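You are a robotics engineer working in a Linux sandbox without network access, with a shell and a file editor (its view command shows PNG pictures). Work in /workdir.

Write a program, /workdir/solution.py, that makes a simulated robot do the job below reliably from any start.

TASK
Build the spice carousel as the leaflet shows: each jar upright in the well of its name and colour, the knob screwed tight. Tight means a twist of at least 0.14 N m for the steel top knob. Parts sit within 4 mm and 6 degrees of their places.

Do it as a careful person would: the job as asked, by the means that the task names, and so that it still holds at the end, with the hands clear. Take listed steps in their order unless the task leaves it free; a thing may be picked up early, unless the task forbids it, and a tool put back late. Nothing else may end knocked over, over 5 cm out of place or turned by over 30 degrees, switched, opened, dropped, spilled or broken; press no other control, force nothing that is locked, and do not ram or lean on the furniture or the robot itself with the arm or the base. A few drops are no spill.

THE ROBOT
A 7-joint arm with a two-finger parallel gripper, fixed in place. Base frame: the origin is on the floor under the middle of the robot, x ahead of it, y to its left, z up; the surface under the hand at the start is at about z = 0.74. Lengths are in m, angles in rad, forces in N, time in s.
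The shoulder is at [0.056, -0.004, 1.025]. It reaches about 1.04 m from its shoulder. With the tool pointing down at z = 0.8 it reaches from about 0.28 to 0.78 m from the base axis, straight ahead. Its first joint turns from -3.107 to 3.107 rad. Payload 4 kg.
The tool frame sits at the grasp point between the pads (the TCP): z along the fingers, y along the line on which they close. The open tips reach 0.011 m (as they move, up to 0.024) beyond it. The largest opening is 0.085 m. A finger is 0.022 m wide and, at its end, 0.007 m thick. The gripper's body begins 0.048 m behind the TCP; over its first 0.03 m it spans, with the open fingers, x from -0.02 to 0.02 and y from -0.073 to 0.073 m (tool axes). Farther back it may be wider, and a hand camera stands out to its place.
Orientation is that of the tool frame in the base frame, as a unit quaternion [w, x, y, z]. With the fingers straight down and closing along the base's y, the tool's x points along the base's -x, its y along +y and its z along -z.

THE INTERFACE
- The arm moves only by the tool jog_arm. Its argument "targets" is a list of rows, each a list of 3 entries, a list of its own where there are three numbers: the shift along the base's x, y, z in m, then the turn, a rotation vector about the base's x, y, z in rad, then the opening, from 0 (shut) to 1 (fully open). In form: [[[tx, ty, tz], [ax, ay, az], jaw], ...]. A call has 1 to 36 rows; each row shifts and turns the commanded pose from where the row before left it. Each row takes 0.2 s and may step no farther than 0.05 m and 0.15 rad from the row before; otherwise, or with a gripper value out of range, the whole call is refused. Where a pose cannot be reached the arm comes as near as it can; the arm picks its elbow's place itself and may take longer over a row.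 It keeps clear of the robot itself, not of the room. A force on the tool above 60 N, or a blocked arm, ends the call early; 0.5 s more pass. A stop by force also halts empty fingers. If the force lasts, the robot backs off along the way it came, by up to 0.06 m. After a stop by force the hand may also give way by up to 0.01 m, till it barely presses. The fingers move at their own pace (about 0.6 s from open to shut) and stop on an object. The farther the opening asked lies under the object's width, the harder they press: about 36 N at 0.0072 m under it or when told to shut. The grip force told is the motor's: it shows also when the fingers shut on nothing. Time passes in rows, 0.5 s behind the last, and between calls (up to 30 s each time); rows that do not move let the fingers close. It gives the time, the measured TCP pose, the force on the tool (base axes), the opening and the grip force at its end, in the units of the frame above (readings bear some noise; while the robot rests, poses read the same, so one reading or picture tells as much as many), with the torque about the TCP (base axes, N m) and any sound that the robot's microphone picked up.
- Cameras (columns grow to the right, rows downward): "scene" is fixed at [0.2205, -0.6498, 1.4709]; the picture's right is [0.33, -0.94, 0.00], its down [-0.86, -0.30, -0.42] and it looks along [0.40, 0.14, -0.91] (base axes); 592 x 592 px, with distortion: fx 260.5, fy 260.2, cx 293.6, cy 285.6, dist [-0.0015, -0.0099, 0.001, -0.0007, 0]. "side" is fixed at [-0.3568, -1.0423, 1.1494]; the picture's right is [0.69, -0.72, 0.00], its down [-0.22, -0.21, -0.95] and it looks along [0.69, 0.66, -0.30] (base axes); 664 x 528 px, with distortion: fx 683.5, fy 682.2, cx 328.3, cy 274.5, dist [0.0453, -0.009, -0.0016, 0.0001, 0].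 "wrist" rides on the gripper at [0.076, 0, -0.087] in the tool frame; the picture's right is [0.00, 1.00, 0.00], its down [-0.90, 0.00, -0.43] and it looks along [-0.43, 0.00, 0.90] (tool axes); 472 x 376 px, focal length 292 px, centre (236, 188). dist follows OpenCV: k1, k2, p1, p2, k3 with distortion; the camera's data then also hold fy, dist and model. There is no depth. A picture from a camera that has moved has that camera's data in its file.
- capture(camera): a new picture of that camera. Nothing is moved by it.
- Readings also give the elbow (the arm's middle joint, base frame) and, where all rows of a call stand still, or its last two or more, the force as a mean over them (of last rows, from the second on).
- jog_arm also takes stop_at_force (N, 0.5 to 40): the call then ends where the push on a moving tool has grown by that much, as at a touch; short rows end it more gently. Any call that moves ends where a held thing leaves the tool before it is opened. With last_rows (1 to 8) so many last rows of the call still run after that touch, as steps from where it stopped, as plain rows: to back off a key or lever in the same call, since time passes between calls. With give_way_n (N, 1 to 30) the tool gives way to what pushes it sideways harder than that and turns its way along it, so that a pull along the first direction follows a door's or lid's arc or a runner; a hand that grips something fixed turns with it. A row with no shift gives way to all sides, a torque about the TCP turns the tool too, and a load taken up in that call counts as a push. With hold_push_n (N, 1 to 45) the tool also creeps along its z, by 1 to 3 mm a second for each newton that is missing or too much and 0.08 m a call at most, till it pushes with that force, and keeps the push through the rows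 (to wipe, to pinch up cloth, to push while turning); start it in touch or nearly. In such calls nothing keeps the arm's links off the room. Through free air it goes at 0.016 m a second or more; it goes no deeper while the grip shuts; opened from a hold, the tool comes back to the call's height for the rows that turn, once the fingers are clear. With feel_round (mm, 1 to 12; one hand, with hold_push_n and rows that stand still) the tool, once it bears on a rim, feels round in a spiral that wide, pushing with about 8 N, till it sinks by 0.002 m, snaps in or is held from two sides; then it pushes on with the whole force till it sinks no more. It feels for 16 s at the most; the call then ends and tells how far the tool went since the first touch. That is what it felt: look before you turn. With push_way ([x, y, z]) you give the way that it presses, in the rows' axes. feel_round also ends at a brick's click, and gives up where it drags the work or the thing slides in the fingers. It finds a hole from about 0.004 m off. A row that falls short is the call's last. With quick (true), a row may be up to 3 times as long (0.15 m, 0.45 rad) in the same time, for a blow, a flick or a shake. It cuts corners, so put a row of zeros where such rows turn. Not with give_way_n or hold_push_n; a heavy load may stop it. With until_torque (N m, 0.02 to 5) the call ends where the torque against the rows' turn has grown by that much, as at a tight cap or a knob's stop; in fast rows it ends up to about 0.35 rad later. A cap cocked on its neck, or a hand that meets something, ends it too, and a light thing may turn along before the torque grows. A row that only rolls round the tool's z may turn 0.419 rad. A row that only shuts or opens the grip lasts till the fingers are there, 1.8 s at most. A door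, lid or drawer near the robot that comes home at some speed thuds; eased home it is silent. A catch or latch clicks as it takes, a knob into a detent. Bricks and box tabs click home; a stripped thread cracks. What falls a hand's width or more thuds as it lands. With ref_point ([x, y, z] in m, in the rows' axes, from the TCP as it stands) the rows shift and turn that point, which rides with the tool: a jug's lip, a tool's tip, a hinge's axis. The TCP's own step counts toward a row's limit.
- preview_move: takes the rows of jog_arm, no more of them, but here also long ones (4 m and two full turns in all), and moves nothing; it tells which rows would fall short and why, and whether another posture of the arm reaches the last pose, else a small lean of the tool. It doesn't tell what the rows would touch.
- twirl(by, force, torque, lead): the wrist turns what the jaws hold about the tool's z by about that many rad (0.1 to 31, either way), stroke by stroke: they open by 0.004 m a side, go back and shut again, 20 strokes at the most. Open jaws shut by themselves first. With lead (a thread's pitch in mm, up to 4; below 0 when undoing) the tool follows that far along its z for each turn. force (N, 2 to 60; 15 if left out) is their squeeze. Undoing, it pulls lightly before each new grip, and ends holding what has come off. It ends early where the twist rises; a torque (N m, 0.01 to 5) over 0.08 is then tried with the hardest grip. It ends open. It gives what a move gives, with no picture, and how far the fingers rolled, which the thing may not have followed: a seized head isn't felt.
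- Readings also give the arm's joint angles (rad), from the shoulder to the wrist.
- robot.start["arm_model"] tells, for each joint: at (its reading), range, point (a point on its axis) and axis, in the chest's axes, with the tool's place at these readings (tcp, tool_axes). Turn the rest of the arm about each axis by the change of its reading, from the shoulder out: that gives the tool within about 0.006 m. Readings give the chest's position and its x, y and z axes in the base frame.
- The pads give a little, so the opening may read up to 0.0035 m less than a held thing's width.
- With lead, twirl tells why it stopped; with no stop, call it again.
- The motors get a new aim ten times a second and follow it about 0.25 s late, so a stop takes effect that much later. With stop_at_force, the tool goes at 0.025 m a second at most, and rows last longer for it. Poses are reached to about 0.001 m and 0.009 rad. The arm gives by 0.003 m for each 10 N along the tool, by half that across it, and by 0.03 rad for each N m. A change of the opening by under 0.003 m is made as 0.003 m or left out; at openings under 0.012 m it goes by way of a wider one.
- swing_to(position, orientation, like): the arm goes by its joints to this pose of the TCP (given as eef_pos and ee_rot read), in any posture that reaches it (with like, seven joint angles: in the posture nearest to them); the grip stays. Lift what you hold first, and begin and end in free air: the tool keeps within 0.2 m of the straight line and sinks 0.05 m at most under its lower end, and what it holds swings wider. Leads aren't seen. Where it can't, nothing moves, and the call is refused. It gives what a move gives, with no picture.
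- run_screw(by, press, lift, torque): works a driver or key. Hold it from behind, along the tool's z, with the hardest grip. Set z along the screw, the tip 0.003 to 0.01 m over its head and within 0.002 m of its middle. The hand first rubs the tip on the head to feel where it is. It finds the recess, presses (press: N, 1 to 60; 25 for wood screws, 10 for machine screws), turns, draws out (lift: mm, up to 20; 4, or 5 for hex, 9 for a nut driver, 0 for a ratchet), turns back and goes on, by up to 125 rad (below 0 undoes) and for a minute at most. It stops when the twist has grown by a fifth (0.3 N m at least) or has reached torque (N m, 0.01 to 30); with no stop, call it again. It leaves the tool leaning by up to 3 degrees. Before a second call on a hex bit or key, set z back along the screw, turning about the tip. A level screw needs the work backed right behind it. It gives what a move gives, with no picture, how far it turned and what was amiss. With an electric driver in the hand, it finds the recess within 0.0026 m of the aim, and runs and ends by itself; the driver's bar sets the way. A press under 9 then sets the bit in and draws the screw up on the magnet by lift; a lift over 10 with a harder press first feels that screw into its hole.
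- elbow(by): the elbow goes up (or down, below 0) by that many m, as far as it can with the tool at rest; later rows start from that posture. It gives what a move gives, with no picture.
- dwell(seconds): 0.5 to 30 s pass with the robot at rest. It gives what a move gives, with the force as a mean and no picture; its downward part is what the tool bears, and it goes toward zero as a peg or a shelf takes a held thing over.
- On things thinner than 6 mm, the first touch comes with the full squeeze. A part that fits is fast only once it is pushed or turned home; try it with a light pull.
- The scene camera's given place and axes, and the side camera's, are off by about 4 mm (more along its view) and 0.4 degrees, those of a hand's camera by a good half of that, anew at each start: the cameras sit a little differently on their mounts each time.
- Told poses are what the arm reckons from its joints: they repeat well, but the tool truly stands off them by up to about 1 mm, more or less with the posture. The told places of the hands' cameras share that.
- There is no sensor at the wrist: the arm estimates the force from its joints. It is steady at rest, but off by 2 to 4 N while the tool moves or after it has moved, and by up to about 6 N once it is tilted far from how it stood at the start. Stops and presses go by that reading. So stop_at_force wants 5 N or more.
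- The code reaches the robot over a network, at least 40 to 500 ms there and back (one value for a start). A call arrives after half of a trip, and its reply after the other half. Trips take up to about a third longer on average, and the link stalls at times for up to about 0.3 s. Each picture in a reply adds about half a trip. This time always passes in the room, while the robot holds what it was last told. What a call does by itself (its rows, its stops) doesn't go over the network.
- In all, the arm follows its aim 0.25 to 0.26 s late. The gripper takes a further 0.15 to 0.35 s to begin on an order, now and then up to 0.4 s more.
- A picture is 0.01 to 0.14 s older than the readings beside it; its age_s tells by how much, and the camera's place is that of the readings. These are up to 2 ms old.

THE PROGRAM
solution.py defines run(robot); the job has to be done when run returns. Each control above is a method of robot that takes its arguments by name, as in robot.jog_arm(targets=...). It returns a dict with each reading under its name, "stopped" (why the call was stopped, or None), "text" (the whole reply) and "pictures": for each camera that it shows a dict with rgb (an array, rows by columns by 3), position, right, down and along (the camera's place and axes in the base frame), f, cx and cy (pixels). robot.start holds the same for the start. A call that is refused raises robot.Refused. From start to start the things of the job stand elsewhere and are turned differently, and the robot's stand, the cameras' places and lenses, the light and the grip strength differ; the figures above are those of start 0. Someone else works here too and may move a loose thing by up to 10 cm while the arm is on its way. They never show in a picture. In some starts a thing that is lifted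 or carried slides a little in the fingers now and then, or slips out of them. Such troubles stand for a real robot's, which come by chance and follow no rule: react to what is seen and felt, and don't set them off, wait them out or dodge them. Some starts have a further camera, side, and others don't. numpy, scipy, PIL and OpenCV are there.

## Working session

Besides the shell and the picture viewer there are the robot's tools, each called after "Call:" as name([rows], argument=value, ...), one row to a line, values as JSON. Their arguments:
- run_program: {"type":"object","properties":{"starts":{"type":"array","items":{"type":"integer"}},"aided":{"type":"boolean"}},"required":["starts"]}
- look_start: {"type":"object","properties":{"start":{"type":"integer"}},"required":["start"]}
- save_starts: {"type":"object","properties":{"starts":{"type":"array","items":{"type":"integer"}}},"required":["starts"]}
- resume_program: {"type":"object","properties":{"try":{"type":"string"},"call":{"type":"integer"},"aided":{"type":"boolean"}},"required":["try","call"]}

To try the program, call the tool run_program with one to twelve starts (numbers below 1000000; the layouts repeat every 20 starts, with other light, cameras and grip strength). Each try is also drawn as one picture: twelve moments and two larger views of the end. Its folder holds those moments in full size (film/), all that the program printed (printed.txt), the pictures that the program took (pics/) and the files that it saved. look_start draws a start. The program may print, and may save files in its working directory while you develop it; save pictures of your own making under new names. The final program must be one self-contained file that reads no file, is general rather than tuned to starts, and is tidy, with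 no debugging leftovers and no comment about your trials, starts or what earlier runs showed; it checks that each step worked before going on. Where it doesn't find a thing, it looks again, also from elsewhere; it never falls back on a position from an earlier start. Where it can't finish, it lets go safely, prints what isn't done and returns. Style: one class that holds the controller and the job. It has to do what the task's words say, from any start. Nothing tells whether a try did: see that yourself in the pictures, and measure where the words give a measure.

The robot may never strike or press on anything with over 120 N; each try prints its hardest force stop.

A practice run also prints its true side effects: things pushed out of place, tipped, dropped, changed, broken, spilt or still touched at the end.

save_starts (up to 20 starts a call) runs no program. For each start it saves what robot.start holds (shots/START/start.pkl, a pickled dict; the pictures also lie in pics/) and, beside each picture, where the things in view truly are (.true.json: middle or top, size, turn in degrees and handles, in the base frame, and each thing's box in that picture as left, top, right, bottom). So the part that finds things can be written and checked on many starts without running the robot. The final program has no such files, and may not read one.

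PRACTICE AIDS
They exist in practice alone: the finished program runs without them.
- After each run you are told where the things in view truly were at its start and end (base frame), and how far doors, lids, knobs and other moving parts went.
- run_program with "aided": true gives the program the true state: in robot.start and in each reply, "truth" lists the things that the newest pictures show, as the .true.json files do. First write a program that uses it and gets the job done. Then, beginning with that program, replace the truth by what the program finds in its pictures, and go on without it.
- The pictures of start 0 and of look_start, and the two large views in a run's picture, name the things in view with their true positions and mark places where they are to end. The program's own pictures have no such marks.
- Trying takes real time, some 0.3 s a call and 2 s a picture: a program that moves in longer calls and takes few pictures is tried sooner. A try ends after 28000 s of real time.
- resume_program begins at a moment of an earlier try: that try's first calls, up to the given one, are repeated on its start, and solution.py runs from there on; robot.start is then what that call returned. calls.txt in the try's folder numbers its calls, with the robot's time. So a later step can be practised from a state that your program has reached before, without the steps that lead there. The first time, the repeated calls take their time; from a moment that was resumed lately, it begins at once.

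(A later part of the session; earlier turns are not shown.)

```bash
cd /workdir; cat dev/vision.py
```

```text
"""Builds the spice carousel: bearing, walnut tier, five jars, spacer, bamboo tier, four jars, knob.

Every part is a solid of revolution of known size. Its pose is found by fitting the edges of
that model to camera pictures, on the board, in the fingers and at its place on the carousel.
"""
import functools
import itertools
import math
from types import SimpleNamespace as Record

import cv2
import numpy as np
from scipy.optimize import linear_sum_assignment
from scipy.sparse import coo_matrix
from scipy.sparse.csgraph import dijkstra
from scipy.spatial import cKDTree
from scipy.spatial.transform import Rotation

MM = 0.001
EAST, NORTH, UP = np.eye(3)

# The robot.
SHOULDER = np.array([0.06, 0.0, 1.025])
UPPER_ARM, FOREARM, HAND_LENGTH = 0.4208, 0.3143, 0.3095
CAMERA, CAMERA_SLANT = np.array([0.076, 0.0, -0.087]), 0.44
FULL_OPENING = 85 * MM

# The work place. The leaflet stands somewhere behind the board and leans back.
TABLE_TOP, BOARD_THICKNESS = 0.74, 12 * MM
LEAFLET_GAP, LEAFLET_SLOPE, LEAFLET_HEIGHT = 12 * MM, 2.8, 0.29

# The leaflet: its steps, each tier's spices (the first faces the front) and heights over the base's foot.
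SPICES = {"walnut tier": ("chili", "cayenne", "turmeric", "sumac", "pepper"),
          "bamboo tier": ("thyme", "juniper", "salt", "clove")}
STEPS = (("bearing",), ("walnut tier",), SPICES["walnut tier"], ("spacer",), ("bamboo tier",),
         SPICES["bamboo tier"], ("knob",))
SEATS = {"bearing": 14 * MM, "walnut tier": 23 * MM, "spacer": 55 * MM, "bamboo tier": 107 * MM, "knob": 140 * MM}
WELL_DEPTH, THREAD_LENGTH, THREAD_PITCH_MM, KNOB_TORQUE = 10 * MM, 8 * MM, 1.25, 0.2
COLOURS = {"chili": (0.90, 0.35, 0.32), "cayenne": (1.08, 0.62, 0.28), "turmeric": (1.06, 0.93, 0.38),
           "sumac": (0.68, 0.45, 0.82), "pepper": (0.33, 0.31, 0.32), "thyme": (0.45, 0.70, 0.38),
           "juniper": (0.41, 0.53, 0.94), "salt": (1.03, 1.05, 1.09), "clove": (0.64, 0.44, 0.31)}

# Moving: margins, and lengths of one row.
PLAY, BACK_OFF, CARRY_GAP = 12 * MM, 45 * MM, 20 * MM
FREE_PACE, CARRY_PACE, GUARDED_PACE, TOUCH_PACE = 45 * MM, 15 * MM, 5 * MM, 1.5 * MM
TOUCH_FORCE = 8
RELIEF_HALF, RELIEF_CELL = np.array([0.8, 0.5]), 2 * MM

# Seeing: the share of a part's edges that must show for it to be found, to be seen again, or not to count as gone.
FOUND, STILL_THERE, IN_PLACE = 0.48, 0.42, 0.35
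TILE, LETTER_CONTRAST = 48 * MM, 2.9


# ---------------------------------------------------------------- geometry

def unit(v):
    return v / np.linalg.norm(v)


def turn(vector):
    return Rotation.from_rotvec(np.array(vector, float)).as_matrix()


def turn_between(start, goal):
    """The rotation vector, in base axes, that takes one orientation to another."""
    return Rotation.from_matrix(goal @ start.T).as_rotvec()


def heading(angle):
    return np.array([math.cos(angle), math.sin(angle), 0.0])


def bearing_of(vector):
    return math.atan2(vector[1], vector[0])


def wrap(angle):
    return (angle + math.pi) % (2 * math.pi) - math.pi


def flat_distance(a, b):
    return math.hypot(a[0] - b[0], a[1] - b[1])


def pointing(axis):
    """The least rotation that takes the vertical to the given axis."""
    side = np.cross(UP, axis)
    size = np.linalg.norm(side)
    return turn((side / size if size > 1e-9 else EAST) * math.atan2(size, axis[2]))


def lean_of(part):
    return math.acos(min(1.0, max(-1.0, part.rot[2, 2])))


def square(half, step):
    """Level offsets that cover a square."""
    ticks = np.arange(-int(half / step), int(half / step) + 1) * step
    return np.array([[x, y, 0.0] for x in ticks for y in ticks])


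# ---------------------------------------------------------------- the parts (sizes in mm)

def ring(x, y, radius, z):
    angle = np.linspace(0, 2 * math.pi, 96 if radius > 40 else 48, endpoint=False)
    return MM * np.c_[x + radius * np.cos(angle), y + radius * np.sin(angle), np.full(len(angle), z)]


def make_shape(solids, creases=(), grip=None, wells=()):
    """solids: (x, y, bore radius, convex profile of (radius, height)); creases: (x, y, radius, height)."""
    drums = MM * np.array([[x, y, max(r for r, _ in profile), bore, profile[0][1], profile[-1][1]]
                           for x, y, bore, profile in solids])
    slices = np.array([[x, y, z, np.interp(z, *np.array(profile).T[::-1])] for x, y, _, profile in solids
                       for z in np.linspace(profile[0][1], profile[-1][1], 5)])
    return Record(solids=[np.vstack([ring(x, y, r, z) for r, z in profile]) for x, y, _, profile in solids],
                  creases=[ring(*crease) for crease in creases], drums=drums, slices=MM * slices,
                  cloud=np.vstack([ring(x, y, r, z)[::2] for x, y, z, top in slices for r in np.arange(top, 5, -12)]),
                  radius=drums[:, 2].max(), height=drums[:, 5].max(), grip=grip,
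                  wells=[MM * np.array([x, y, 4.0]) for x, y in wells])


def make_grip(width, height, depth, tilts, aside=0, roll=0.0):
    """The part's axis at this height lies between the pads, depth behind their tips and aside from their middle."""
    return Record(width=MM * width, height=MM * height, depth=MM * depth, aside=MM * aside, tilts=tilts, roll=roll)


def lying_grips(shape):
    """Grips on a fallen part that are shallow enough to clear the rim of a well: across it, and on its two ends."""
    length, square_on, grips = shape.height / MM, math.pi / 2, []
    for share, tilts in ((0.65, (square_on, 1.3, 1.85, -2.2)), (0.88, (square_on, 1.3, 1.0)), (0.15, (-1.85, -2.15))):
        width = 2 * max(radius for _, _, z, radius in shape.slices / MM if abs(z - share * length) < 11)
        grips.append(make_grip(width, share * length, width / 2 - 11, tilts))
    return [*grips, make_grip(length, length / 2, 1, (square_on, -square_on), roll=square_on)]


def make_tier(count):
    wells = [60 * heading(2 * math.pi * k / count)[:2] for k in range(count)]
    solids = [(0, 0, 6.3, [(85.7, 0.3), (85.7, 3.8)]), (0, 0, 6.3, [(14.8, 4), (14.8, 32)])]
    solids += [(x, y, 20.8, [(24.1, 3.8), (24.1, 13.8)]) for x, y in wells]
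    creases = [(0, 0, 6.2, 32)]
    for x, y in wells:
        creases += [(x, y, 20.8, 13.8), (x, y, 19.7, 4.6)]
    return make_shape(solids, creases, make_grip(30, 25, 11, (0, 0.3, 0.6, 0.87, 1.0)), wells)


def make_board(length, width):
    corners = MM * np.array([[1, 1, 0], [-1, 1, 0], [-1, -1, 0], [1, -1, 0]]) * [length / 2, width / 2, 0]
    return Record(solids=[], creases=[corners], drums=np.zeros((0, 6)), wells=[], half=corners[0, :2],
                  radius=np.linalg.norm(corners[0]), height=0.0)


BOARD = make_board(880, 320)
BASE = make_shape([(0, 0, 0, [(68, 0), (70.1, 2.3), (70.1, 7.7), (30, 14)]),
                   (0, 0, 0, [(6, 14), (6, 139), (4, 141)]), (0, 0, 0, [(4, 141), (4, 152), (3, 153)])])
SLIM_TILTS = (0, 0.2, -0.2, 0.35, -0.35, 0.5, -0.5, 0.7, -0.7, 0.9, 1.15)
BEARING = make_shape([(0, 0, 6.3, [(24.8, 0), (25.8, 1), (25.8, 8.3), (24.8, 9)])], [(0, 0, 7.6, 9)],
                     make_grip(52, 1.2, 0, (0.87, 1.0, 0.6, 0.3), aside=-11))
SPACER = make_shape([(0, 0, 6.3, [(11.2, 0), (12.3, 1.1), (12.3, 51.5), (11.8, 52)])],
                    [(0, 0, 6.5, 51.5), (0, 0, 6.5, 0.5)], make_grip(25, 41, 5, SLIM_TILTS))
KNOB = make_shape([(0, 0, 0, [(11.8, 17), (14.8, 25.5), (15, 43.5), (12, 48.3)]),
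                   (0, 0, 0, [(11, 0), (11.9, 0.9), (11.8, 17)])], [(0, 0, 12, 48.3), (0, 0, 4.2, 0)],
                  make_grip(30, 35, 7, SLIM_TILTS))
JAR_BODY = [(0, 0, 0, [(18.5, 0), (19.7, 1.5), (19.9, 56), (18.4, 58)])]
JAR = make_shape(JAR_BODY, [], make_grip(40, 49, 12, SLIM_TILTS))
LIDDED_JAR = make_shape(JAR_BODY, [(0, 0, 18.2, 58)])
WALNUT, BAMBOO, BARE_TIER = make_tier(5), make_tier(4), make_tier(0)
SHAPES = {"base": BASE, "walnut tier": WALNUT, "bamboo tier": BAMBOO, **dict.fromkeys(COLOURS, JAR),
          "spacer": SPACER, "bearing": BEARING, "knob": KNOB}


def is_slim(shape):
    return shape.height > 2 * shape.radius


def make_part(name, shape, pos, rot=None):
    return Record(name=name, shape=shape, pos=np.array(pos, float), rot=np.eye(3) if rot is None else rot)


def copy_of(part):
    return Record(**vars(part))


def middle(part):
    return part.pos + part.rot[:, 2] * part.shape.height / 2


def points_of(part):
    return part.shape.cloud @ part.rot.T + part.pos


def turn_about(parts, pivot, spin):
    for part in parts:
        part.pos, part.rot = pivot + spin @ (part.pos - pivot), spin @ part.rot


def put_at_rest(part, axis, level):
    """Turns the part's axis to the given one and sets its lowest point on the level."""
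    turn_about([part], middle(part), pointing(axis) @ pointing(part.rot[:, 2]).T)
    part.pos = part.pos + (level - points_of(part)[:, 2].min()) * UP


def placed(part, spot, axis):
    """The part as it would rest on the spot, with its axis along the given one."""
    other = copy_of(part)
    put_at_rest(other, axis, spot[2])
    other.pos = other.pos + (spot - middle(other)) * [1, 1, 0]
    return other


def flipped(part):
    other = copy_of(part)
    turn_about([other], middle(part), turn(math.pi * part.rot[:, 0]))
    return other


def overlap(part, other):
    """The share of the part that lies inside the other one."""
    local, drums = (points_of(part) - other.pos) @ other.rot, other.shape.drums
    off = np.linalg.norm(local[:, None, :2] - drums[:, :2], axis=2)
    within = (local[:, 2:] > drums[:, 4] + MM) & (local[:, 2:] < drums[:, 5] - MM)
    return (within & (off < drums[:, 2] - MM) & (off > drums[:, 3])).any(1).mean()


def clashes(part, others, leeway=0.08):
    return any(max(overlap(part, other), overlap(other, part)) > leeway for other in others)


# ---------------------------------------------------------------- the hand

def tip_reach(gap):
    """How far the finger tips stand beyond the TCP at this opening."""
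    return math.sqrt(0.05715 ** 2 - (gap / 2 - 0.0054) ** 2) - 0.0325


def hand_blocks(gap):
    """The hand as prisms in the tool frame: (x from, x to, four y-z corners), the fingers first."""
    h, t = gap / 2 / MM, tip_reach(gap) / MM
    blocks = []
    for s in (1, -1):
        for x, corners in ((11, [(h, t), (h + 7, t), (h + 7, t - 38), (h, t - 38)]),
                           (11, [(h + 7, t - 6), (h + 13, t - 6), (h + 13, t - 38), (h + 7, t - 38)]),
                           (15, [(h, t - 36), (h + 15, t - 36), (h + 33, t - 44), (h, t - 50)]),
                           (20, [(h, t - 39), (h + 33, t - 44), (73, -80), (6, -65)])):
            blocks.append((-x, x, [(s * y, z) for y, z in corners]))
    for x0, x1, y, z0, z1 in ((-20, 20, 20, -48, -95), (-38, 38, 38, -95, -200), (-53, -30, 15, -82, -121),
                              (66, 99, 13, -82, -116), (35, 70, 6, -103, -126), (35, 79, 47, -137, -166),
                              (-46, 46, 46, -200, -350)):
        blocks.append((x0, x1, [(-y, z0), (y, z0), (y, z1), (-y, z1)]))
    return [MM * np.array([[[x, y, z] for y, z in corners] for x in (x0, x1)]) for x0, x1, corners in blocks]


@functools.lru_cache(maxsize=None)
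def hand_points(gap):
    """Points that fill the hand, in the tool frame, with a margin round all but the fingers."""
    points = []
    for index, block in enumerate(hand_blocks(gap)):
        cube = block[:, [0, 1, 3, 2]].reshape(2, 2, 2, 3)
        cube = cube + 4 * MM * (index >= 8) * np.sign(cube - cube.mean((0, 1, 2)))
        sizes = [np.linalg.norm(np.diff(cube, axis=k), axis=3).max() for k in range(3)]
        ticks = [np.linspace(0, 1, 2 + int(size / (7 * MM if index < 12 else 14 * MM))) for size in sizes]
        points.append(np.einsum("ia,jb,kc,abcd->ijkd", *(np.c_[1 - t, t] for t in ticks), cube).reshape(-1, 3))
    return np.vstack(points)


# ---------------------------------------------------------------- pictures

def edge_field(image, faint=None):
    """The direction of the edge at each pixel, as a doubled angle that fades where the edge is faint."""
    gx, gy = cv2.Sobel(image, -1, 1, 0) / 8, cv2.Sobel(image, -1, 0, 1) / 8
    power = (gx * gx + gy * gy).sum(2)
    faint = faint or max(2.0, 1.5 * math.sqrt(np.percentile(power, 30)))
    return np.dstack([(gx * gx - gy * gy).sum(2), 2 * (gx * gy).sum(2)]) / (power + 2 * faint ** 2)[..., None], faint


def make_view(picture, hand=None):
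    """A picture ready for edge fitting; hand is the tool's (place, axes, opening) for the wrist camera."""
    rgb = np.asarray(picture["rgb"], np.float32)[:, :, :3]
    image = cv2.GaussianBlur(rgb, (0, 0), 0.7)
    field, faint = edge_field(image)
    view = Record(rgb=rgb, image=image, field=cv2.GaussianBlur(field, (0, 0), 0.6), faint=faint, hand=hand,
                  told_pos=np.array(picture["position"], float),
                  told_axes=np.array([picture[k] for k in ("right", "down", "along")], float),
                  focal=np.array([picture["f"], picture.get("fy", picture["f"])], float),
                  centre=np.array([picture["cx"], picture["cy"]], float) - 0.5,
                  dist=np.array(picture.get("dist", np.zeros(5)), float),
                  clear=np.zeros(rgb.shape[:2], np.uint8))
    view.clear[3:-3, 3:-3] = 1
    return view


def aim(view, mount):
    """Sets the camera's pose: the told one, shifted and turned in the camera's axes by the mount's error."""
    view.pos = view.told_pos + mount[:3] @ view.told_axes
    view.axes = turn(mount[3:]).T @ view.told_axes


def project(view, points):
    local = (points - view.pos) @ view.axes.T
    flat = np.clip(local[..., :2] / np.maximum(local[..., 2:], 0.01), -1.8, 1.8)
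    if view.dist.any():
        k1, k2, p1, p2, k3 = view.dist
        x, y = flat[..., 0], flat[..., 1]
        r2 = x * x + y * y
        radial = 1 + r2 * (k1 + r2 * (k2 + r2 * k3))
        flat = np.stack([x * radial + 2 * p1 * x * y + p2 * (r2 + 2 * x * x),
                         y * radial + 2 * p2 * x * y + p1 * (r2 + 2 * y * y)], -1)
    return flat * view.focal + view.centre


def pixels(view, uv):
    rows, columns = view.clear.shape
    return (np.clip(uv[..., 1] + 0.5, 0, rows - 1).astype(np.intp),
            np.clip(uv[..., 0] + 0.5, 0, columns - 1).astype(np.intp))


def blot(view, points, mask, margin=2):
    """Takes the outline of a convex body, and a margin of pixels round it, out of a mask."""
    hull = cv2.convexHull(np.round(project(view, points)).astype(np.int32))
    cv2.fillConvexPoly(mask, hull, 0)
    cv2.polylines(mask, [hull], True, 0, 2 * margin + 1)


def hide_fingers(view):
    place, axes, gap = view.hand
    for block in hand_blocks(gap)[:8]:
        blot(view, block.reshape(-1, 3) @ axes.T + place, view.clear)


def hidden_by(part, points, eye, own=None):
    """Which points the part hides from the eye; own tells the solid on whose outline each point lies."""
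    start, end = (points - part.pos) @ part.rot, (eye - part.pos) @ part.rot
    ray = (end - start)[:, None]
    drums = part.shape.drums
    slack = -0.4 * MM if own is not None else 0.6 * MM
    rise = np.where(np.abs(ray[..., 2]) < 1e-9, 1e-9, ray[..., 2])
    low, high = (drums[:, 4] - slack - start[:, 2:]) / rise, (drums[:, 5] + slack - start[:, 2:]) / rise
    enter, leave = np.maximum(np.minimum(low, high), 0), np.minimum(np.maximum(low, high), 1)
    off, run = start[:, None, :2] - drums[:, :2], ray[..., :2]
    nearest = np.clip(-(off * run).sum(2) / ((run * run).sum(2) + 1e-12), enter, leave)
    near, first, last = (np.linalg.norm(off + t[..., None] * run, axis=2) for t in (nearest, enter, leave))
    hit = (leave > enter) & (near < drums[:, 2] + slack) & (np.maximum(first, last) > drums[:, 3] - slack)
    if own is not None:
        hit &= own[:, None] != np.arange(len(drums))
    return hit.any(1)


def edges_of(part, view, others=(), spacing=3.0):
    """Points on the edges that the part shows to the camera, and each edge's normal in the picture."""
    points, normals, own = [], [], []
    count = len(part.shape.solids)
    for index, loop in enumerate(part.shape.solids + part.shape.creases):
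        loop = loop @ part.rot.T + part.pos
        uv = project(view, loop)
        order = cv2.convexHull(uv.astype(np.float32), returnPoints=False)[:, 0]
        order = np.append(order, order[0])
        steps = np.diff(uv[order], axis=0)
        lengths = np.hypot(steps[:, 0], steps[:, 1]) + 1e-9
        ends = np.cumsum(lengths)
        marks = np.arange(spacing / 2, ends[-1], spacing)
        k = np.searchsorted(ends, marks)
        back = ((ends[k] - marks) / lengths[k])[:, None]
        points.append(loop[order[k]] * back + loop[order[k + 1]] * (1 - back))
        normals.append(steps[k, ::-1] * [1, -1] / lengths[k, None])
        own.append(np.full(len(k), index if index < count else -1))
    points, normals, own = np.vstack(points), np.vstack(normals), np.concatenate(own)
    shown = ~hidden_by(part, points, view.pos, own)
    for other in others:
        if other.name != part.name and len(other.shape.drums):
            shown &= ~hidden_by(other, points, view.pos)
    return points[shown], normals[shown]


def open_edges(part, view, others):
    points, normals = edges_of(part, view, others)
    keep = view.clear[pixels(view, project(view, points))] > 0
    return points[keep], normals[keep]


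def edge_offsets(view, uv, normals, reach):
    """How far along each normal the nearest strong edge lies, in pixels, and that edge's weight."""
    ticks = np.arange(-reach - 1, reach + 1.01, 0.5)
    grid = (uv[:, None] + ticks[:, None] * normals[:, None]).astype(np.float32)
    profile = cv2.remap(view.image, grid[..., 0], grid[..., 1], cv2.INTER_CUBIC, borderMode=cv2.BORDER_REPLICATE)
    slope, ticks = np.linalg.norm(profile[:, 2:] - profile[:, :-2], axis=2), ticks[1:-1]
    before, at, after = slope[:, :-2], slope[:, 1:-1], slope[:, 2:]
    merit = np.sqrt(at) * np.exp(-0.5 * (ticks[1:-1] / reach) ** 2) * ((at >= before) & (at > after))
    rows, best = np.arange(len(uv)), merit.argmax(1)
    before, at, after = before[rows, best], at[rows, best], after[rows, best]
    offset = ticks[1:-1][best] + 0.25 * (before - after) / np.minimum(before - 2 * at + after, -1e-6)
    offset = np.clip(offset, -reach - 0.5, reach + 0.5)
    along = view.field[pixels(view, uv + offset[:, None] * normals)]
    agree = (along * doubled(normals)).sum(1) > 0.7 * np.linalg.norm(along, axis=1)
    return offset, (merit[rows, best] > 0) * agree * at ** 2 / (at ** 2 + (2 * view.faint) ** 2)


def doubled(normals):
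    return np.c_[normals[:, 0] ** 2 - normals[:, 1] ** 2, 2 * normals[:, 0] * normals[:, 1]]


def edge_votes(part, views, others):
    """For each of six sides of the part, how many edge points the pictures bear out and how many are open to view."""
    borne, count = np.zeros(6), np.zeros(6)
    for view in views:
        points, normals = open_edges(part, view, others)
        if len(points):
            offset, weight = edge_offsets(view, project(view, points), normals, 1.5)
            outward = normals @ view.axes[:2]
            side = np.floor(np.arctan2(outward[:, 1], outward[:, 0]) * 3 / math.pi).astype(int) % 6
            borne += np.bincount(side, np.minimum(1.0, 1.5 * weight) * np.exp(-0.5 * (offset / 0.9) ** 2), 6)
            count += np.bincount(side, minlength=6)
    return borne, count


def support(part, views, others=()):
    """The share of the part's open edge points that the pictures bear out, and how many are open to view."""
    borne, count = edge_votes(part, views, others)
    return borne.sum() / max(count.sum(), 1), count.sum()


def evidence(part, views, others):
    """How surely the pictures show the part from all its sides, from 0 to 1."""
    borne, count = edge_votes(part, views, others)
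    return (borne / (count + 1)).mean()


def freedom(parts, shift=(0, 0, 0), spin=(0, 0, 0), spread=0.01):
    """One way in which parts may move in a fit (a turn is about the first one's middle), and how far."""
    return Record(parts=parts, shift=np.array(shift, float), spin=np.array(spin, float), spread=spread)


def sliding(part, spread=0.01):
    ways = [freedom([part], EAST, spread=spread), freedom([part], NORTH, spread=spread)]
    if part.shape.wells or part.shape is BOARD or lean_of(part) > 0.3:
        ways.append(freedom([part], spin=UP, spread=0.1))
    return ways


def tipping(part, rise, lean):
    return [freedom([part], UP, spread=rise)] + [freedom([part], spin=part.rot[:, k], spread=lean) for k in (0, 1)]


def refine(views, ways, others=(), mount=None, reaches=(3, 2, 1.5, 1.5, 1.5)):
    """Moves the parts along the given ways, and corrects the camera's mount if given, till the edges fit."""
    parts = list({id(part): part for way in ways for part in way.parts}.values())
    spreads = np.array([way.spread for way in ways] + ([3 * MM] * 3 + [0.007] * 3) * (mount is not None))
    moved = np.zeros(len(spreads))
    for reach in reaches:
        rows, offsets, weights = [np.zeros((0, len(spreads)))], [np.zeros(0)], [np.zeros(0)]
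        for view in views:
            for part in parts:
                points, normals = open_edges(part, view, others)
                if not len(points):
                    continue
                uv = project(view, points)
                pull = np.stack([((project(view, points + 1e-5 * e) - uv) * normals).sum(1) / 1e-5
                                 for e in np.eye(3)], 1)
                row = np.zeros((len(points), len(spreads)))
                for column, way in enumerate(ways):
                    if any(part is one for one in way.parts):
                        speed = way.shift + np.cross(way.spin, points - middle(way.parts[0]))
                        row[:, column] = (pull * speed).sum(1)
                if mount is not None:
                    row[:, -6:] = -np.c_[pull @ view.axes.T, np.cross(points - view.pos, pull) @ view.axes.T]
                offset, weight = edge_offsets(view, uv, normals, reach)
                rows.append(row)
                offsets.append(offset)
                weights.append(weight)
        rows, offsets, weights = np.vstack(rows), np.concatenate(offsets), np.concatenate(weights)
        step = np.zeros(len(spreads))
        for scale in (reach, 0.6 * reach, 0.35 * reach, 0.35 * reach):
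            robust = weights / (1 + ((offsets - rows @ step) / scale) ** 2) ** 2
            step = np.linalg.solve(rows.T @ (rows * robust[:, None]) + np.diag(spreads ** -2.0),
                                   rows.T @ (offsets * robust) - moved / spreads ** 2)
        moved += step
        for way, amount in zip(ways, step):
            turn_about(way.parts, middle(way.parts[0]), turn(way.spin * amount))
            for part in way.parts:
                part.pos = part.pos + way.shift * amount
        if mount is not None:
            mount += step[-6:]
            for view in views:
                aim(view, mount)
    return moved
```

```bash
cd /workdir; cat dev/find.py
```

```text
# ---------------------------------------------------------------- finding things

def sample(view, points):
    """The colours at the points, and which of the points lie in the usable picture."""
    at = pixels(view, project(view, points))
    return view.image[at], (view.clear[at] > 0) & ((points - view.pos) @ view.axes[2] > 0.02)


def find_board(views, level):
    """The grey board, by its outline against the warmer table top; its y axis points to the robot."""
    cell, band = 5 * MM, 3
    plan = square(1.2, cell) + level * UP
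    size = math.isqrt(len(plan))
    warmth, seen = np.zeros(len(plan)), np.zeros(len(plan))
    for view in views:
        colour, usable = sample(view, plan)
        warmth += usable * np.clip((colour[:, 0] - colour[:, 2]) / (colour.sum(1) + 30), -0.05, 0.25)
        seen += usable
    warmth = np.where(seen > 0, warmth / np.maximum(seen, 1), 0.1).reshape(size, size).T.astype(np.float32)
    length, width = np.round(2 * BOARD.half / cell).astype(int) + 1
    outer = np.pad(np.zeros((width, length), np.float32), band, constant_values=1)
    inner = np.pad(np.pad(np.zeros((width - 2 * band, length - 2 * band), np.float32), band, constant_values=1), band)
    kernel = outer / outer.sum() - inner / inner.sum()
    best = (-1.0, 0.0, None)
    for degrees in np.arange(0, 180, 1.5):
        warp = cv2.getRotationMatrix2D((size // 2, size // 2), degrees, 1)
        match = cv2.filter2D(cv2.warpAffine(warmth, warp, (size, size)), -1, kernel)
        _, contrast, _, spot = cv2.minMaxLoc(match)
        if contrast > best[0]:
            best = (contrast, math.radians(degrees), (np.array(spot) - size // 2) * cell)
    contrast, angle, spot = best
    centre = turn(angle * UP) @ [*spot, level]
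    if heading(angle + math.pi / 2) @ centre > 0:
        angle += math.pi
    return make_part("board", BOARD, centre, turn(angle * UP)), contrast


def inset(board, points):
    """How far inside the board's edge the points lie."""
    return (BOARD.half - np.abs((points - board.pos) @ board.rot)[..., :2]).min(-1)


def without(view, parts):
    """The picture with the edges that these parts account for left out."""
    lines = np.zeros_like(view.clear)
    for part in parts:
        lines[pixels(view, project(view, edges_of(part, view, parts, 1.0)[0]))] = 1
    return Record(**{**vars(view), "clear": view.clear * (1 - cv2.dilate(lines, np.ones((5, 5), np.uint8)))})


def sharp_edges(view):
    """The picture's sharp edges, smeared a little, and in a third layer where they may show."""
    field, _ = edge_field(view.image - cv2.GaussianBlur(view.image, (0, 0), 2), view.faint)
    mask = view.clear.astype(np.float32)
    return cv2.GaussianBlur(np.dstack([field * mask[..., None], mask]), (0, 0), 1.6)


def scan(part, offsets, views, clues):
    """The part at that one of the offsets where its edges match the pictures' best, with its score."""
    total, count = np.zeros(len(offsets)), np.zeros(len(offsets))
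    part = copy_of(part)
    part.pos, offsets = part.pos + np.median(offsets, axis=0), offsets - np.median(offsets, axis=0)
    for view, clue in zip(views, clues):
        size = part.shape.radius * view.focal[0] / np.linalg.norm(middle(part) - view.pos)
        if (np.abs(project(view, offsets + middle(part)) - view.centre) < view.centre + size).all(1).any():
            points, normals = edges_of(part, view, (), max(1.5, size / 5))
            seen = clue[pixels(view, project(view, points + offsets[:, None]))]
            total += np.einsum("mnk,nk->m", seen[..., :2], doubled(normals)) / len(points)
            count += seen[..., 2].mean(1)
    scores = total / (count + 0.5)
    part.pos = part.pos + offsets[scores.argmax()]
    return scores.max(), part


def stances(shape, leans):
    """The orientations that a shape may have at these leans."""
    for lean in leans:
        if is_slim(shape) or lean < 0.7:
            count = 1 + int(math.sin(lean) * (16 if is_slim(shape) else 24))
            sweep = math.pi if lean > 1.5 else 2 * math.pi
            yield from (turn(lean * heading(sweep * k / count)) for k in range(count))


def resting_guesses(shape, leans, spots, board, heights):
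    """Parts at these leans, each with offsets that rest it on the relief round a spot, or sunk a little into it."""
    slides = square(TILE / 2, 3.4 * MM)
    for rot in stances(shape, leans):
        for spot in spots:
            part = make_part("", shape, spot - rot[:, 2] * shape.height / 2, rot)
            points = points_of(part) + slides[:, None]
            under = heights[cells(board, points)]
            rises = (under - points[..., 2]).max(1)
            for sink in (0, 5 * MM, 10 * MM) if len(leans) > 2 and under.max() > board.pos[2] + MM else (0,):
                yield part, slides + (rises - sink)[:, None] * UP


def candidates(guesses, views, count):
    """The best matching poses, well apart from each other, among parts that are each tried at many offsets."""
    chosen, clues = [], [sharp_edges(view) for view in views]
    for _, part in sorted((scan(*guess, views, clues) for guess in guesses), key=lambda item: -item[0]):
        ends = [(part.pos - one.pos, middle(part) - middle(one)) for one in chosen]
        if len(chosen) < count and all(np.abs(shift).max() > 8 * MM for shift in ends):
            chosen.append(part)
    return chosen


def spin_to_wells(group, views, others):
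    """Turns a tier, the first of the group, and what it bears till the rims of its wells fit the pictures."""
    tier, best = group[0], (-1.0, 0.0)
    half = math.pi / len(tier.shape.wells)
    for angle in np.arange(-half, half, 0.035):
        trial = copy_of(tier)
        trial.rot = tier.rot @ turn(angle * UP)
        best = max(best, (support(trial, views, others)[0], angle))
    turn_about(group, tier.pos, turn(best[1] * tier.rot[:, 2]))


def open_colours(view, points, parts):
    """The colours at those points that the camera sees."""
    colours, usable = sample(view, points)
    for part in parts:
        usable &= ~hidden_by(part, points, view.pos)
    return colours[usable]


def tint(points, views, board, parts):
    """The colour of a patch as a share of the grey of the board near it; None where no picture shows it."""
    ground = square(0.13, 0.01) + [*points.mean(0)[:2], board.pos[2]]
    ground = ground[inset(board, ground) > 5 * MM]
    shares = []
    for view in views:
        colours, greys = open_colours(view, points, parts), open_colours(view, ground, parts)
        if len(colours) and len(greys) > 10:
            shares.append(colours / np.percentile(greys, 70, axis=0))
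    return np.median(np.vstack(shares), axis=0) if shares else None


def mismatch(shade, spice):
    """How unlike a spice's colour a tint is, allowing for more or less light and for white glare."""
    if shade is None:
        return 0.7
    colour = np.array(COLOURS[spice])
    error = shade - (0.9 * colour + 0.08)
    spread = 0.04 ** 2 * np.eye(3) + 0.22 ** 2 * np.outer(colour, colour) + 0.14 ** 2
    return math.log1p(error @ np.linalg.solve(spread, error) / 3)


def lettering(jar, views, others):
    """1 if the jar's top shows a name, -1 if it is as plain as a jar's bottom, 0 if no picture shows it."""
    face, contrasts = (square(10 * MM, 1.5 * MM) + 59 * MM * UP) @ jar.rot.T + jar.pos, []
    for view in views:
        colours = open_colours(view, face, others)
        if len(colours) == len(face) and unit(view.pos - face[0]) @ jar.rot[:, 2] > 0.4:
            brightness = colours.mean(1).reshape(math.isqrt(len(face)), -1)
            contrasts.append(np.abs(brightness - cv2.GaussianBlur(brightness, (0, 0), 1.7)).mean())
    return np.sign(np.median(contrasts) - LETTER_CONTRAST) if contrasts else 0


def lid_mismatches(jar, spices, views, board, others):
    """For each spice, how unlike its lid the top end of the jar looks."""
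    patches = ring(0, 0, 14, 59), np.vstack([ring(0, 0, 20.7, 49.5), ring(0, 0, 20.7, 52)])
    shades = [tint(patch @ jar.rot.T + jar.pos, views, board, [*others, jar]) for patch in patches]
    named = lettering(jar, views, others)
    return [sum(mismatch(shade, spice) for shade in shades) - 4 * named for spice in spices]


def name_jars(jars, spices, views, board, parts):
    """Names the jars by the colours of their lids, and sees at which end of each the lid is."""
    readings = [[jar, flipped(jar)] for jar in jars]
    costs = np.array([[lid_mismatches(one, spices, views, board, [part for part in parts if part is not jar])
                       for one in pair] for jar, pair in zip(jars, readings)])
    for row, column in zip(*linear_sum_assignment(costs.min(1))):
        jars[row].name, best = spices[column], readings[row][costs[row, :, column].argmin()]
        jars[row].pos, jars[row].rot = best.pos, best.rot


def name_wells(tier, spices, views, board, parts):
    """Which well of the tier, by the colour of its floor, is for which spice."""
    wells = tier.shape.wells
    shades = [tint((ring(0, 0, 14, 1) + well) @ tier.rot.T + tier.pos, views, board, parts) for well in wells]
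    _, order = linear_sum_assignment([[mismatch(shade, spice) for spice in spices] for shade in shades])
    return {spices[k]: well for k, well in zip(order, wells)}
```

```bash
cd /workdir; cat dev/plan.py; sed -n 1,330p dev/job.py
```

```text
# ---------------------------------------------------------------- the arm and its ways

def downward(facing, tilt=0.0):
    """The tool pointing down with its camera on the side that it faces, then tilted toward that side."""
    c, s = math.cos(facing), math.sin(facing)
    return np.array([[c, s, 0], [s, -c, 0], [0, 0, -1.0]]) @ turn(tilt * NORTH)


def posture(pos, rot):
    """The joint angles for a tool pose, with the elbow up and the wrist bent down."""
    wrist = pos - HAND_LENGTH * rot[:, 2] - SHOULDER
    span = np.linalg.norm(wrist)
    bend = math.acos(np.clip((span ** 2 - UPPER_ARM ** 2 - FOREARM ** 2) / (2 * UPPER_ARM * FOREARM), -1, 1))
    lift = math.acos(wrist[2] / span) - math.atan2(FOREARM * math.sin(bend), UPPER_ARM + FOREARM * math.cos(bend))
    hand = (turn(bearing_of(wrist) * UP) @ turn((lift + bend) * NORTH)).T @ rot
    return np.array([bearing_of(wrist), lift, 0.0, bend, -bearing_of(hand[:, 2]),
                     math.acos(np.clip(hand[2, 2], -1, 1)), math.atan2(hand[2, 1], hand[2, 0])])


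def reachable(pos, rot, reserve=0.0):
    """Whether the arm takes this pose with every joint off its limits and the wrist never straight."""
    low, high = np.array([0.3, -2.1, 0.2, -2.85]), np.array([2.45, 2.1, 2.0, 2.85])
    joints = posture(pos, rot)[3:]
    return bool(((joints > low + reserve) & (joints < high - reserve)).all())


def in_range(pos, rot):
    """Whether the wrist is neither too near the shoulder nor too far from it for this pose."""
    return 0.2 < posture(pos, rot)[3] < 2.5


def strain(pos, rot):
    """How far from comfortable the arm is in this pose."""
    _, _, _, elbow, forearm, wrist, roll = posture(pos, rot)
    if abs(forearm) > 2.1:
        forearm, roll = wrap(forearm + math.pi), wrap(roll + math.pi)
    return 0.04 * roll ** 2 + 0.1 * forearm ** 2 + 2 * max(0, 0.6 - wrist) + 2 * max(0, 0.6 - elbow, elbow - 2.3)


def blend(start, goal, shares):
    """Orientations on the way from one tool pose to another that don't wind up the last joint."""
    ends = []
    for pos, rot in (start, goal):
        slant = pointing(-rot[:, 2])
        swing = posture(pos, rot)[0]
        facing = swing + wrap(bearing_of((slant.T @ rot)[:, 0]) - swing)
        ends.append(np.r_[facing, turn_between(np.eye(3), downward(facing).T @ rot)])
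    mixes = [ends[0] + share * (ends[1] - ends[0]) for share in shares]
    return [downward(mix[0]) @ turn(mix[1:]) for mix in mixes]


def crossing(start, goal):
    """Poses on the straight line from one tool pose to another."""
    winding = np.abs(posture(*goal) - posture(*start))[4:].max()
    shares = np.linspace(0, 1, 2 + int(max(np.linalg.norm(goal[0] - start[0]) / 0.08, winding / 0.24)))[1:]
    return list(zip(start[0] + shares[:, None] * (goal[0] - start[0]), blend(start, goal, shares)))


def thinned(poses, count):
    return [poses[k] for k in np.linspace(0, len(poses) - 1, min(count, len(poses))).round().astype(int)]


def cells(board, points):
    """Where the points lie on a relief, as rows and columns."""
    index = np.round(((points - board.pos) @ board.rot[:, :2] + RELIEF_HALF) / RELIEF_CELL).astype(np.intp)
    index = np.clip(index, 0, np.round(2 * RELIEF_HALF / RELIEF_CELL).astype(np.intp))
    return index[..., 1], index[..., 0]


def relief_grid():
    return np.meshgrid(*(np.arange(-half, half + RELIEF_CELL / 2, RELIEF_CELL) for half in RELIEF_HALF))


def relief(board, parts, margin):
    """A map of how high things stand, each widened by the margin."""
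    x, y = relief_grid()
    ground = board.pos[2] - BOARD_THICKNESS * ((np.abs(x) > BOARD.half[0]) | (np.abs(y) > BOARD.half[1]))
    columns = []
    for part in parts:
        centres, radii = part.shape.slices[:, :3] @ part.rot.T + part.pos, part.shape.slices[:, 3]
        columns += zip(centres[:, 2] + radii * math.sin(lean_of(part)), *cells(board, centres), radii)
    tops = np.zeros(x.shape, np.float32)
    for top, row, column, radius in sorted(columns):
        cv2.circle(tops, (int(column), int(row)), round((radius + margin) / RELIEF_CELL), float(top), -1)
    return np.maximum(ground, tops)


def obstacles(board, parts, margin):
    """The relief together with the room that the leaflet may take, leaning back behind the board."""
    behind = -relief_grid()[1] - BOARD.half[1] - LEAFLET_GAP
    leaflet = board.pos[2] - BOARD_THICKNESS + np.clip(behind * LEAFLET_SLOPE, 0, LEAFLET_HEIGHT)
    return np.maximum(relief(board, parts, margin), leaflet)


def headroom(heights, board, points):
    return (points[:, 2] - heights[cells(board, points)]).min()


def route(board, heights, start, goal):
    """Level points from start to goal that keep, where they can, over the bare board."""
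    step = 12 * MM
    x, y = np.meshgrid(*(np.arange(-half - 0.1, half + 0.1, step) for half in BOARD.half))
    nodes = np.c_[x.ravel(), y.ravel()] @ board.rot[:, :2].T + board.pos
    first, second = cKDTree(nodes).query_pairs(2.3 * step, output_type="ndarray").T
    probes = np.linspace(nodes[first], nodes[second], 7)
    tolls = (1 + 150 * np.clip(heights[cells(board, probes)] - board.pos[2], 0, 0.1) + 8 * (inset(board, probes) < 0.02)
             + 20 * (np.linalg.norm((probes - SHOULDER)[..., :2], axis=2) > 0.67))
    costs = np.linalg.norm(nodes[first] - nodes[second], axis=1) * (tolls[1:] + tolls[:-1]).mean(0)
    graph = coo_matrix((costs, (first, second)), shape=(len(nodes),) * 2)
    source, node = (np.linalg.norm((nodes - end)[:, :2], axis=1).argmin() for end in (goal, start))
    _, toward_goal = dijkstra(graph, directed=False, indices=source, return_predecessors=True)
    points = [start[:2]]
    while node != source and toward_goal[node] != source:
        node = toward_goal[node]
        points.append(nodes[node, :2])
    points = np.array(points + [goal[:2]])
    points[1:-1] = (points[:-2] + 2 * points[1:-1] + points[2:]) / 4
    lengths = np.r_[0, np.cumsum(np.linalg.norm(np.diff(points, axis=0), axis=1))]
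    marks = np.linspace(0, lengths[-1], 3 + int(lengths[-1] / step))
    return np.c_[np.interp(marks, lengths, points[:, 0]), np.interp(marks, lengths, points[:, 1]), 0 * marks]


def grasp_pose(part, grip, facing, tilt):
    """The tool pose that holds the part, with facing and tilt taken in the part's own axes."""
    rot = part.rot @ downward(facing, tilt) @ turn(grip.roll * UP)
    return part.pos + grip.height * part.rot[:, 2] - rot @ [grip.aside, 0, tip_reach(grip.width) - grip.depth], rot


def backed_off(pos, rot):
    return pos - BACK_OFF * rot[:, 2], rot


def raised(pos, rot, height):
    return np.array([pos[0], pos[1], max(pos[2], height)]), rot


# ---------------------------------------------------------------- the job

class CarouselBuilder:
    """Drives the robot through the leaflet's steps. A step that fails raises RuntimeError and is done anew."""

    def __init__(self, robot):
        self.robot = robot
        self.mount = np.zeros(6)
        self.board = None
        self.parts = {}
        self.built = ["base"]
        self.held = None
        self.last_seen = {}
        self.hemmed_in = None
        self.alarms = []
        self.tight = False
        self.note(robot.start)
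        self.opening = FULL_OPENING

    # ------------------------------------------------------------ moving

    def note(self, reply):
        """Takes in the readings of a reply; a held part rides with the tool."""
        self.pos, self.gap = np.array(reply["eef_pos"], float), reply["finger_gap"]
        self.rot = Rotation.from_quat(np.roll(reply["ee_rot"], -1)).as_matrix()
        self.joints, self.stopped = np.array(reply["joint angles"], float), reply.get("stopped") or ""
        if self.held:
            part, width = self.held.part, self.held.width
            part.pos, part.rot = self.pos + self.rot @ self.held.offset, self.rot @ self.held.axes
            if "left the tool" in self.stopped or self.gap < width - 6 * MM:
                self.held, self.opening = None, width + PLAY
                self.forget(part.name)
                raise RuntimeError(f"the {part.name} slipped out of the fingers")

    def follow(self, poses, pace=FREE_PACE, guarded=False):
        """Moves the tool through the poses. A guarded move may end at a touch; any other has to arrive."""
        rows, (pos, rot) = [], (self.pos, self.rot)
        for next_pos, next_rot in poses:
            shift, spin = next_pos - pos, turn_between(rot, next_rot)
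            count = int(max(np.linalg.norm(shift) / pace, np.linalg.norm(spin) / (0.08 if self.held else 0.14))) + 1
            rows += [[(shift / count).tolist(), (spin / count).tolist(), self.opening / FULL_OPENING]] * count
            pos, rot = next_pos, next_rot
        guard = {"stop_at_force": TOUCH_FORCE} if guarded else {}
        for first in range(0, len(rows), 36):
            self.note(self.robot.jog_arm(targets=rows[first:first + 36], **guard))
            if self.stopped:
                break
        arrived = np.linalg.norm(pos - self.pos) < 8 * MM and np.linalg.norm(turn_between(self.rot, rot)) < 0.05
        if not guarded and (self.stopped or not arrived):
            raise RuntimeError(f"the hand didn't get to {pos.round(3)}: {self.stopped or 'it fell short'}")

    def set_opening(self, opening):
        self.opening = min(opening, FULL_OPENING)
        self.note(self.robot.jog_arm(targets=[[[0, 0, 0], [0, 0, 0], self.opening / FULL_OPENING]] * 3))

    def travel_height(self):
        """A height of the TCP at which the empty hand passes over everything on the board."""
        tops = [points_of(part)[:, 2].max() for part in self.parts.values()]
        return max(tops + [TABLE_TOP + BOARD_THICKNESS + BASE.height]) + (80 if self.missing() else 45) * MM

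    def travel(self, pos, rot):
        """Takes the hand up, across and down to a pose, straightening the arm first if its joints have drifted."""
        start = raised(self.pos, self.rot, self.travel_height())
        if start[0][2] > self.pos[2] + 5 * MM:
            self.follow([start])
        if not reachable(*start) or np.abs(self.joints - posture(*start)).max() > 0.6:
            self.straighten_arm()
            start = self.pos, self.rot
        self.follow([*crossing(start, raised(pos, rot, self.travel_height())), (pos, rot)])

    def can_follow(self, poses):
        """Whether the arm, by its own reckoning, gets through these poses from where it is."""
        poses = [(self.pos, self.rot), *poses]
        rows = [[(b[0] - a[0]).tolist(), turn_between(a[1], b[1]).tolist(), 1.0] for a, b in zip(poses, poses[1:])]
        return "would fall short" not in self.robot.preview_move(targets=rows)["text"]

    def straighten_arm(self):
        """Swings the arm into its plain posture, high up and near the robot."""
        facing = bearing_of(self.pos - SHOULDER)
        pos, rot = SHOULDER + 0.42 * heading(facing) + 0.02 * UP, downward(facing)
        self.note(self.robot.swing_to(position=pos.tolist(), like=posture(pos, rot).tolist(),
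                                      orientation=np.roll(Rotation.from_matrix(rot).as_quat(), 1).tolist()))

    # ------------------------------------------------------------ looking

    def look(self):
        picture = self.robot.capture(camera="wrist")["pictures"]["wrist"]
        view = make_view(picture, (self.pos, self.rot, self.gap))
        aim(view, self.mount)
        hide_fingers(view)
        return view

    def tour(self, stations):
        """Pictures from those of the poses that the hand can take."""
        self.opening, views = FULL_OPENING, []
        heights = obstacles(self.board, self.parts.values(), 10 * MM)
        for pos, rot in stations:
            if reachable(pos, rot, 0.05) and self.hand_room(heights, pos, rot, FULL_OPENING) > 15 * MM:
                self.travel(pos, rot)
                views.append(self.look())
        return views

    def stations_over(self, places):
        """Poses from which the camera looks straight down on these places, given in the board's axes."""
        rot = downward(bearing_of(-self.board.rot[:, 1]), CAMERA_SLANT)
        return [(self.board.pos + self.board.rot @ [x, y, 0.36] - rot @ CAMERA, rot) for x, y in places]

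    def stations_round(self, target):
        """Poses from which the camera looks at the target from several sides."""
        stations = []
        for side, tilt in ((-1.9, 0), (-1.1, 0.8), (0, 0), (1.1, 0.8), (1.9, 0)):
            rot = downward(bearing_of(target - SHOULDER) + side, tilt)
            sight = rot @ [0.15 - math.sin(CAMERA_SLANT), 0, math.cos(CAMERA_SLANT)]
            eye_height = self.travel_height() + (rot @ CAMERA)[2]
            stations.append((target + sight * (eye_height - target[2]) / sight[2] - rot @ CAMERA, rot))
        return stations

    def tiles(self, least_inset, most_inset=1.0):
        """The middles of the search tiles that lie so far inside the board's edge."""
        spots = square(0.7, TILE) @ self.board.rot.T + self.board.pos
        depths = inset(self.board, spots)
        return spots[(depths > least_inset) & (depths <= most_inset)]

    def locate_board(self):
        """Finds the board with the fixed camera and, if that fails, with the hand's camera as well."""
        views = [make_view(self.robot.capture(camera="scene")["pictures"]["scene"])]
        aim(views[0], np.zeros(6))
        for facing in (0.0, -0.7, -1.4, 0.7, 1.4, None):
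            board, contrast = find_board(views, TABLE_TOP + BOARD_THICKNESS)
            if contrast > 0.05:
                return board
            if facing is not None:
                self.travel(SHOULDER + 0.5 * heading(facing) + 0.2 * UP, downward(facing, CAMERA_SLANT))
                views.append(self.look())
        raise RuntimeError("the board is nowhere to be seen")

    def overview(self):
        """Pictures of the whole board from above, with one from over the carousel."""
        places = [(x, 0.05) for x in np.linspace(0.4, -0.4, 6)]
        if "base" in self.parts:
            x, y, _ = (self.parts["base"].pos - self.board.pos) @ self.board.rot
            places.append((x, y + 0.03))
        return self.tour(self.stations_over(sorted(places, reverse=True)))

    def first_overview(self):
        """Finds the board and what stands on it, and calibrates the hand's camera on the way."""
        self.board = self.locate_board()
        views = self.overview()
        refine(views, sliding(self.board), reaches=(16, 10, 6, 3, 2))
        self.search(views, (0,), self.tiles(0), small=False)
        views += self.tour(self.stations_round(self.board.pos))
        self.calibrate(views)
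        self.search(views, (0,), self.tiles(-TILE / 2))
        self.calibrate(views)
        return views

    def survey(self):
        """Finds where every part is now: first where it was, then in ever less likely places and stances."""
        views = self.overview() if self.mount.any() else self.first_overview()
        self.confirm(views)
        self.search(views, (0,), self.tiles(-TILE / 2))
        if self.missing():
            self.hunt(views, self.last_seen.get(self.missing()[0], self.board.pos))
        self.built += [name for name in self.waiting() if self.is_seated(self.parts[name])]

    def hunt(self, views, centre):
        """Looks for fallen parts round a place, on the board and beside it; failing that, it makes room there."""
        ground = relief(self.board, self.parts.values(), 10 * MM)[cells(self.board, centre)]
        centre = np.r_[centre[:2], min(ground, self.board.pos[2] + 0.1) + 0.02]
        views += self.tour(self.stations_round(centre))
        nearby = [spot for spot in self.tiles(-TILE) if flat_distance(spot, centre) < 0.15]
        self.search(views, (0, 0.12, 0.28, 0.55, 0.9, 1.25, math.pi / 2), nearby)
        self.search(views, (0, math.pi / 2), self.tiles(-TILE / 2))
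        if self.missing():
            beside = [(-0.55, 0.08), (-0.3, -0.08), (0, -0.08), (0.3, -0.08), (0.55, 0.08)]
            views += self.tour(self.stations_over(beside))
            self.search(views, (0, math.pi / 2), self.tiles(-0.2, 0))
        if self.missing():
            if not {"base", *SPICES} & {*self.missing()}:
                self.make_room(self.missing()[0], centre)
            raise RuntimeError("not to be found: " + ", ".join(self.missing()))

    def missing(self):
        return [name for name in SHAPES if name not in self.parts]

    def forget(self, name):
        self.last_seen[name] = middle(self.parts.pop(name))

    def others(self, name):
        return [part for part in self.parts.values() if part.name != name]

    def calibrate(self, views):
        """Fits the camera's mount and the board's height together with the places of the parts that stand on it."""
        level = self.board.pos[2]
        parts = [part for part in self.parts.values() if lean_of(part) < 0.1 and part.pos[2] < level + 8 * MM]
        for part in parts:
            put_at_rest(part, UP, level)
        if parts:
            ways = [way for part in parts for way in sliding(part)] + [freedom(parts, UP, spread=2 * MM)]
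            self.board.pos = self.board.pos + refine(views, ways, parts, self.mount, (6, 5, 4, 3, 2, 1.5, 1.5))[-7] * UP

    def settle(self, part, views):
        """Fits a loose part in all ways, taking it as at rest where it nearly stands or lies on a flat top."""
        others = self.others(part.name)
        refine(views, sliding(part) + tipping(part, 5 * MM, 0.15), others, reaches=(6, 4, 3, 2, 1.5, 1.5))
        level, lean = self.board.pos[2] - BOARD_THICKNESS * (inset(self.board, middle(part)) < 0), lean_of(part)
        if abs(points_of(part)[:, 2].min() - level) < 3 * MM and (lean < 0.05 or abs(lean - math.pi / 2) < 0.06):
            put_at_rest(part, UP if lean < 0.05 else unit(part.rot[:, 2] * [1, 1, 0]), level)
            refine(views, sliding(part), others, reaches=(2, 1.5, 1.5))
        return evidence(part, views, others)

    def polish(self, share, part, views):
        """The best of many fits of a part, each begun a little off the best so far, and its evidence."""
        for jolt in np.random.default_rng(0).normal(0, np.geomspace(3, 1, 24), (6, 24)).T:
            trial = copy_of(part)
            turn_about([trial], middle(trial), turn(jolt[:3] / 25))
            trial.pos = trial.pos + jolt[3:] * MM
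            fitted = copy_of(trial)
            share, part = max((share, part), (evidence(trial, views, self.others(part.name)), trial),
                              (self.settle(fitted, views), fitted), key=lambda item: item[0])
        return share, part

    def is_possible(self, part, leeway=0.08):
        """Whether the part rests on something and cuts into nothing."""
        others, points = self.others(part.name), points_of(part)
        afloat = headroom(relief(self.board, others, 3 * MM), self.board, points) > 8 * MM
        sunk = points[:, 2].min() < self.board.pos[2] - 8 * MM - BOARD_THICKNESS * (inset(self.board, points).min() < 0)
        return not (afloat or sunk or clashes(part, others, leeway))

    def is_there(self, part, views):
        """Whether the pictures show the part about where it was; it counts as tipped only if that is plain."""
        others, freed = self.others(part.name), copy_of(part)
        refine(views, sliding(part, 2 * MM), others, reaches=(3, 2, 1.5))
        share = evidence(part, views, others)
        if self.settle(freed, views) > max(share + 0.1, FOUND) and np.linalg.norm(middle(freed) - middle(part)) < 0.015:
            part.pos, part.rot = freed.pos, freed.rot
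            return True
        return share > STILL_THERE

    def confirm(self, views):
        """Keeps the parts that the pictures show at their known places, and forgets the others."""
        if "base" in self.parts and not self.fit_carousel(views):
            self.refind_carousel(views)
        exposed = self.built[self.built.index(self.top_plate()) + 1:]
        for name in list(self.parts):
            if name in exposed or name not in self.built:
                part = self.parts[name]
                there = self.is_there(part, views)
                if there and part.shape is JAR:
                    there = lettering(part, views, self.others(name)) >= 0
                if name in exposed and not (there and self.is_seated(part)):
                    self.built.remove(name)
                if not there:
                    self.forget(name)

    def refind_carousel(self, views):
        """Looks all over the board for the carousel, with what is on it, by its top plate."""
        stack, plate = [self.parts[name] for name in self.built], self.parts[self.top_plate()]
        outline = make_part("", BASE if plate.shape is BASE else BARE_TIER, [0, 0, plate.pos[2]])
        guesses = [(outline, square(TILE / 2, 3 * MM) + spot * [1, 1, 0]) for spot in self.tiles(-0.1)]
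        for guess in candidates(guesses, views, 5):
            refine(views, sliding(guess), reaches=(4, 3, 2))
            shift = guess.pos - plate.pos
            for part in stack:
                part.pos = part.pos + shift * [1, 1, 0]
            if plate.shape.wells:
                spin_to_wells(self.borne_by(plate.name), views, stack)
            if self.fit_carousel(views, FOUND):
                return
        raise RuntimeError("the carousel is not to be found")

    def search(self, views, leans, spots, small=True):
        """Looks for the missing parts, resting round the spots at any of these leans."""
        for outlines in ((BASE, BARE_TIER), (JAR, SPACER, BEARING, KNOB) * small):
            found = []
            for outline in outlines:
                names = [name for name in self.missing() if (BARE_TIER if name in SPICES else SHAPES[name]) is outline]
                if names:
                    rest = [without(view, self.parts.values()) for view in views]
                    heights = relief(self.board, self.parts.values(), -2 * MM)
                    guesses = [*resting_guesses(outline, leans, spots, self.board, heights)]
                    if "base" in self.parts:
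                        up_the_post = np.arange(10, 160, 2)[:, None] * MM * UP
                        guesses.append((make_part("", outline, self.parts["base"].pos), up_the_post))
                    large, fallen = outline.radius > 0.05, len(leans) > 1
                    for guess in candidates(guesses, rest, len(names) + (3 if large else 12) * (1 + fallen)):
                        found += self.as_large(guess, names, views) if large else self.as_small(guess, rest, fallen)
            self.adopt([part for share, part in sorted(found, key=lambda item: -item[0]) if share > FOUND], views)

    def as_large(self, guess, names, views):
        """A candidate as the base or as each of the missing tiers, fitted and with its evidence."""
        share = self.settle(guess, views)
        if guess.shape is BASE:
            return [(share, guess)]
        tiers = [make_part("", SHAPES[name], guess.pos, guess.rot) for name in names if share > IN_PLACE]
        for tier in tiers:
            spin_to_wells([tier], views, self.parts.values())
        return [(self.settle(tier, views), tier) for tier in tiers]

    def as_small(self, guess, views, fallen):
        """The poses, with their evidence, that a small candidate may have; one among other parts takes more care."""
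        fits = []
        for part in (guess, flipped(guess)) if fallen and guess.shape is KNOB else (guess,):
            share = self.settle(part, views)
            among_others = any(flat_distance(middle(part), one.pos) < one.shape.radius for one in self.parts.values())
            if fallen and among_others and share > 0.22 and self.is_possible(part, 0.2):
                share, part = self.polish(share, part, views)
            if share > FOUND and self.is_possible(part):
                fits.append((share, part))
        return fits

    def adopt(self, found, views):
        """Takes the found parts, best first, as the missing ones; jars and wells are told apart by colour."""
        taken = []
        for part in found:
            wanted = sum(SHAPES[name] is part.shape for name in self.missing())
            wanted -= sum(one.shape is part.shape for one in taken)
            if wanted and not clashes(part, [*self.parts.values(), *taken]):
                part.name = f"found {len(taken)}"
                taken.append(part)
        everything = [*self.parts.values(), *taken]
        jars, spices = [part for part in taken if part.shape is JAR], [n for n in self.missing() if n in COLOURS]
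        if jars:
            name_jars(jars, spices, views, self.board, everything)
        for part in taken:
            if part.shape is not JAR:
                part.name = next(name for name, shape in SHAPES.items() if shape is part.shape)
            if part.name in SPICES:
```

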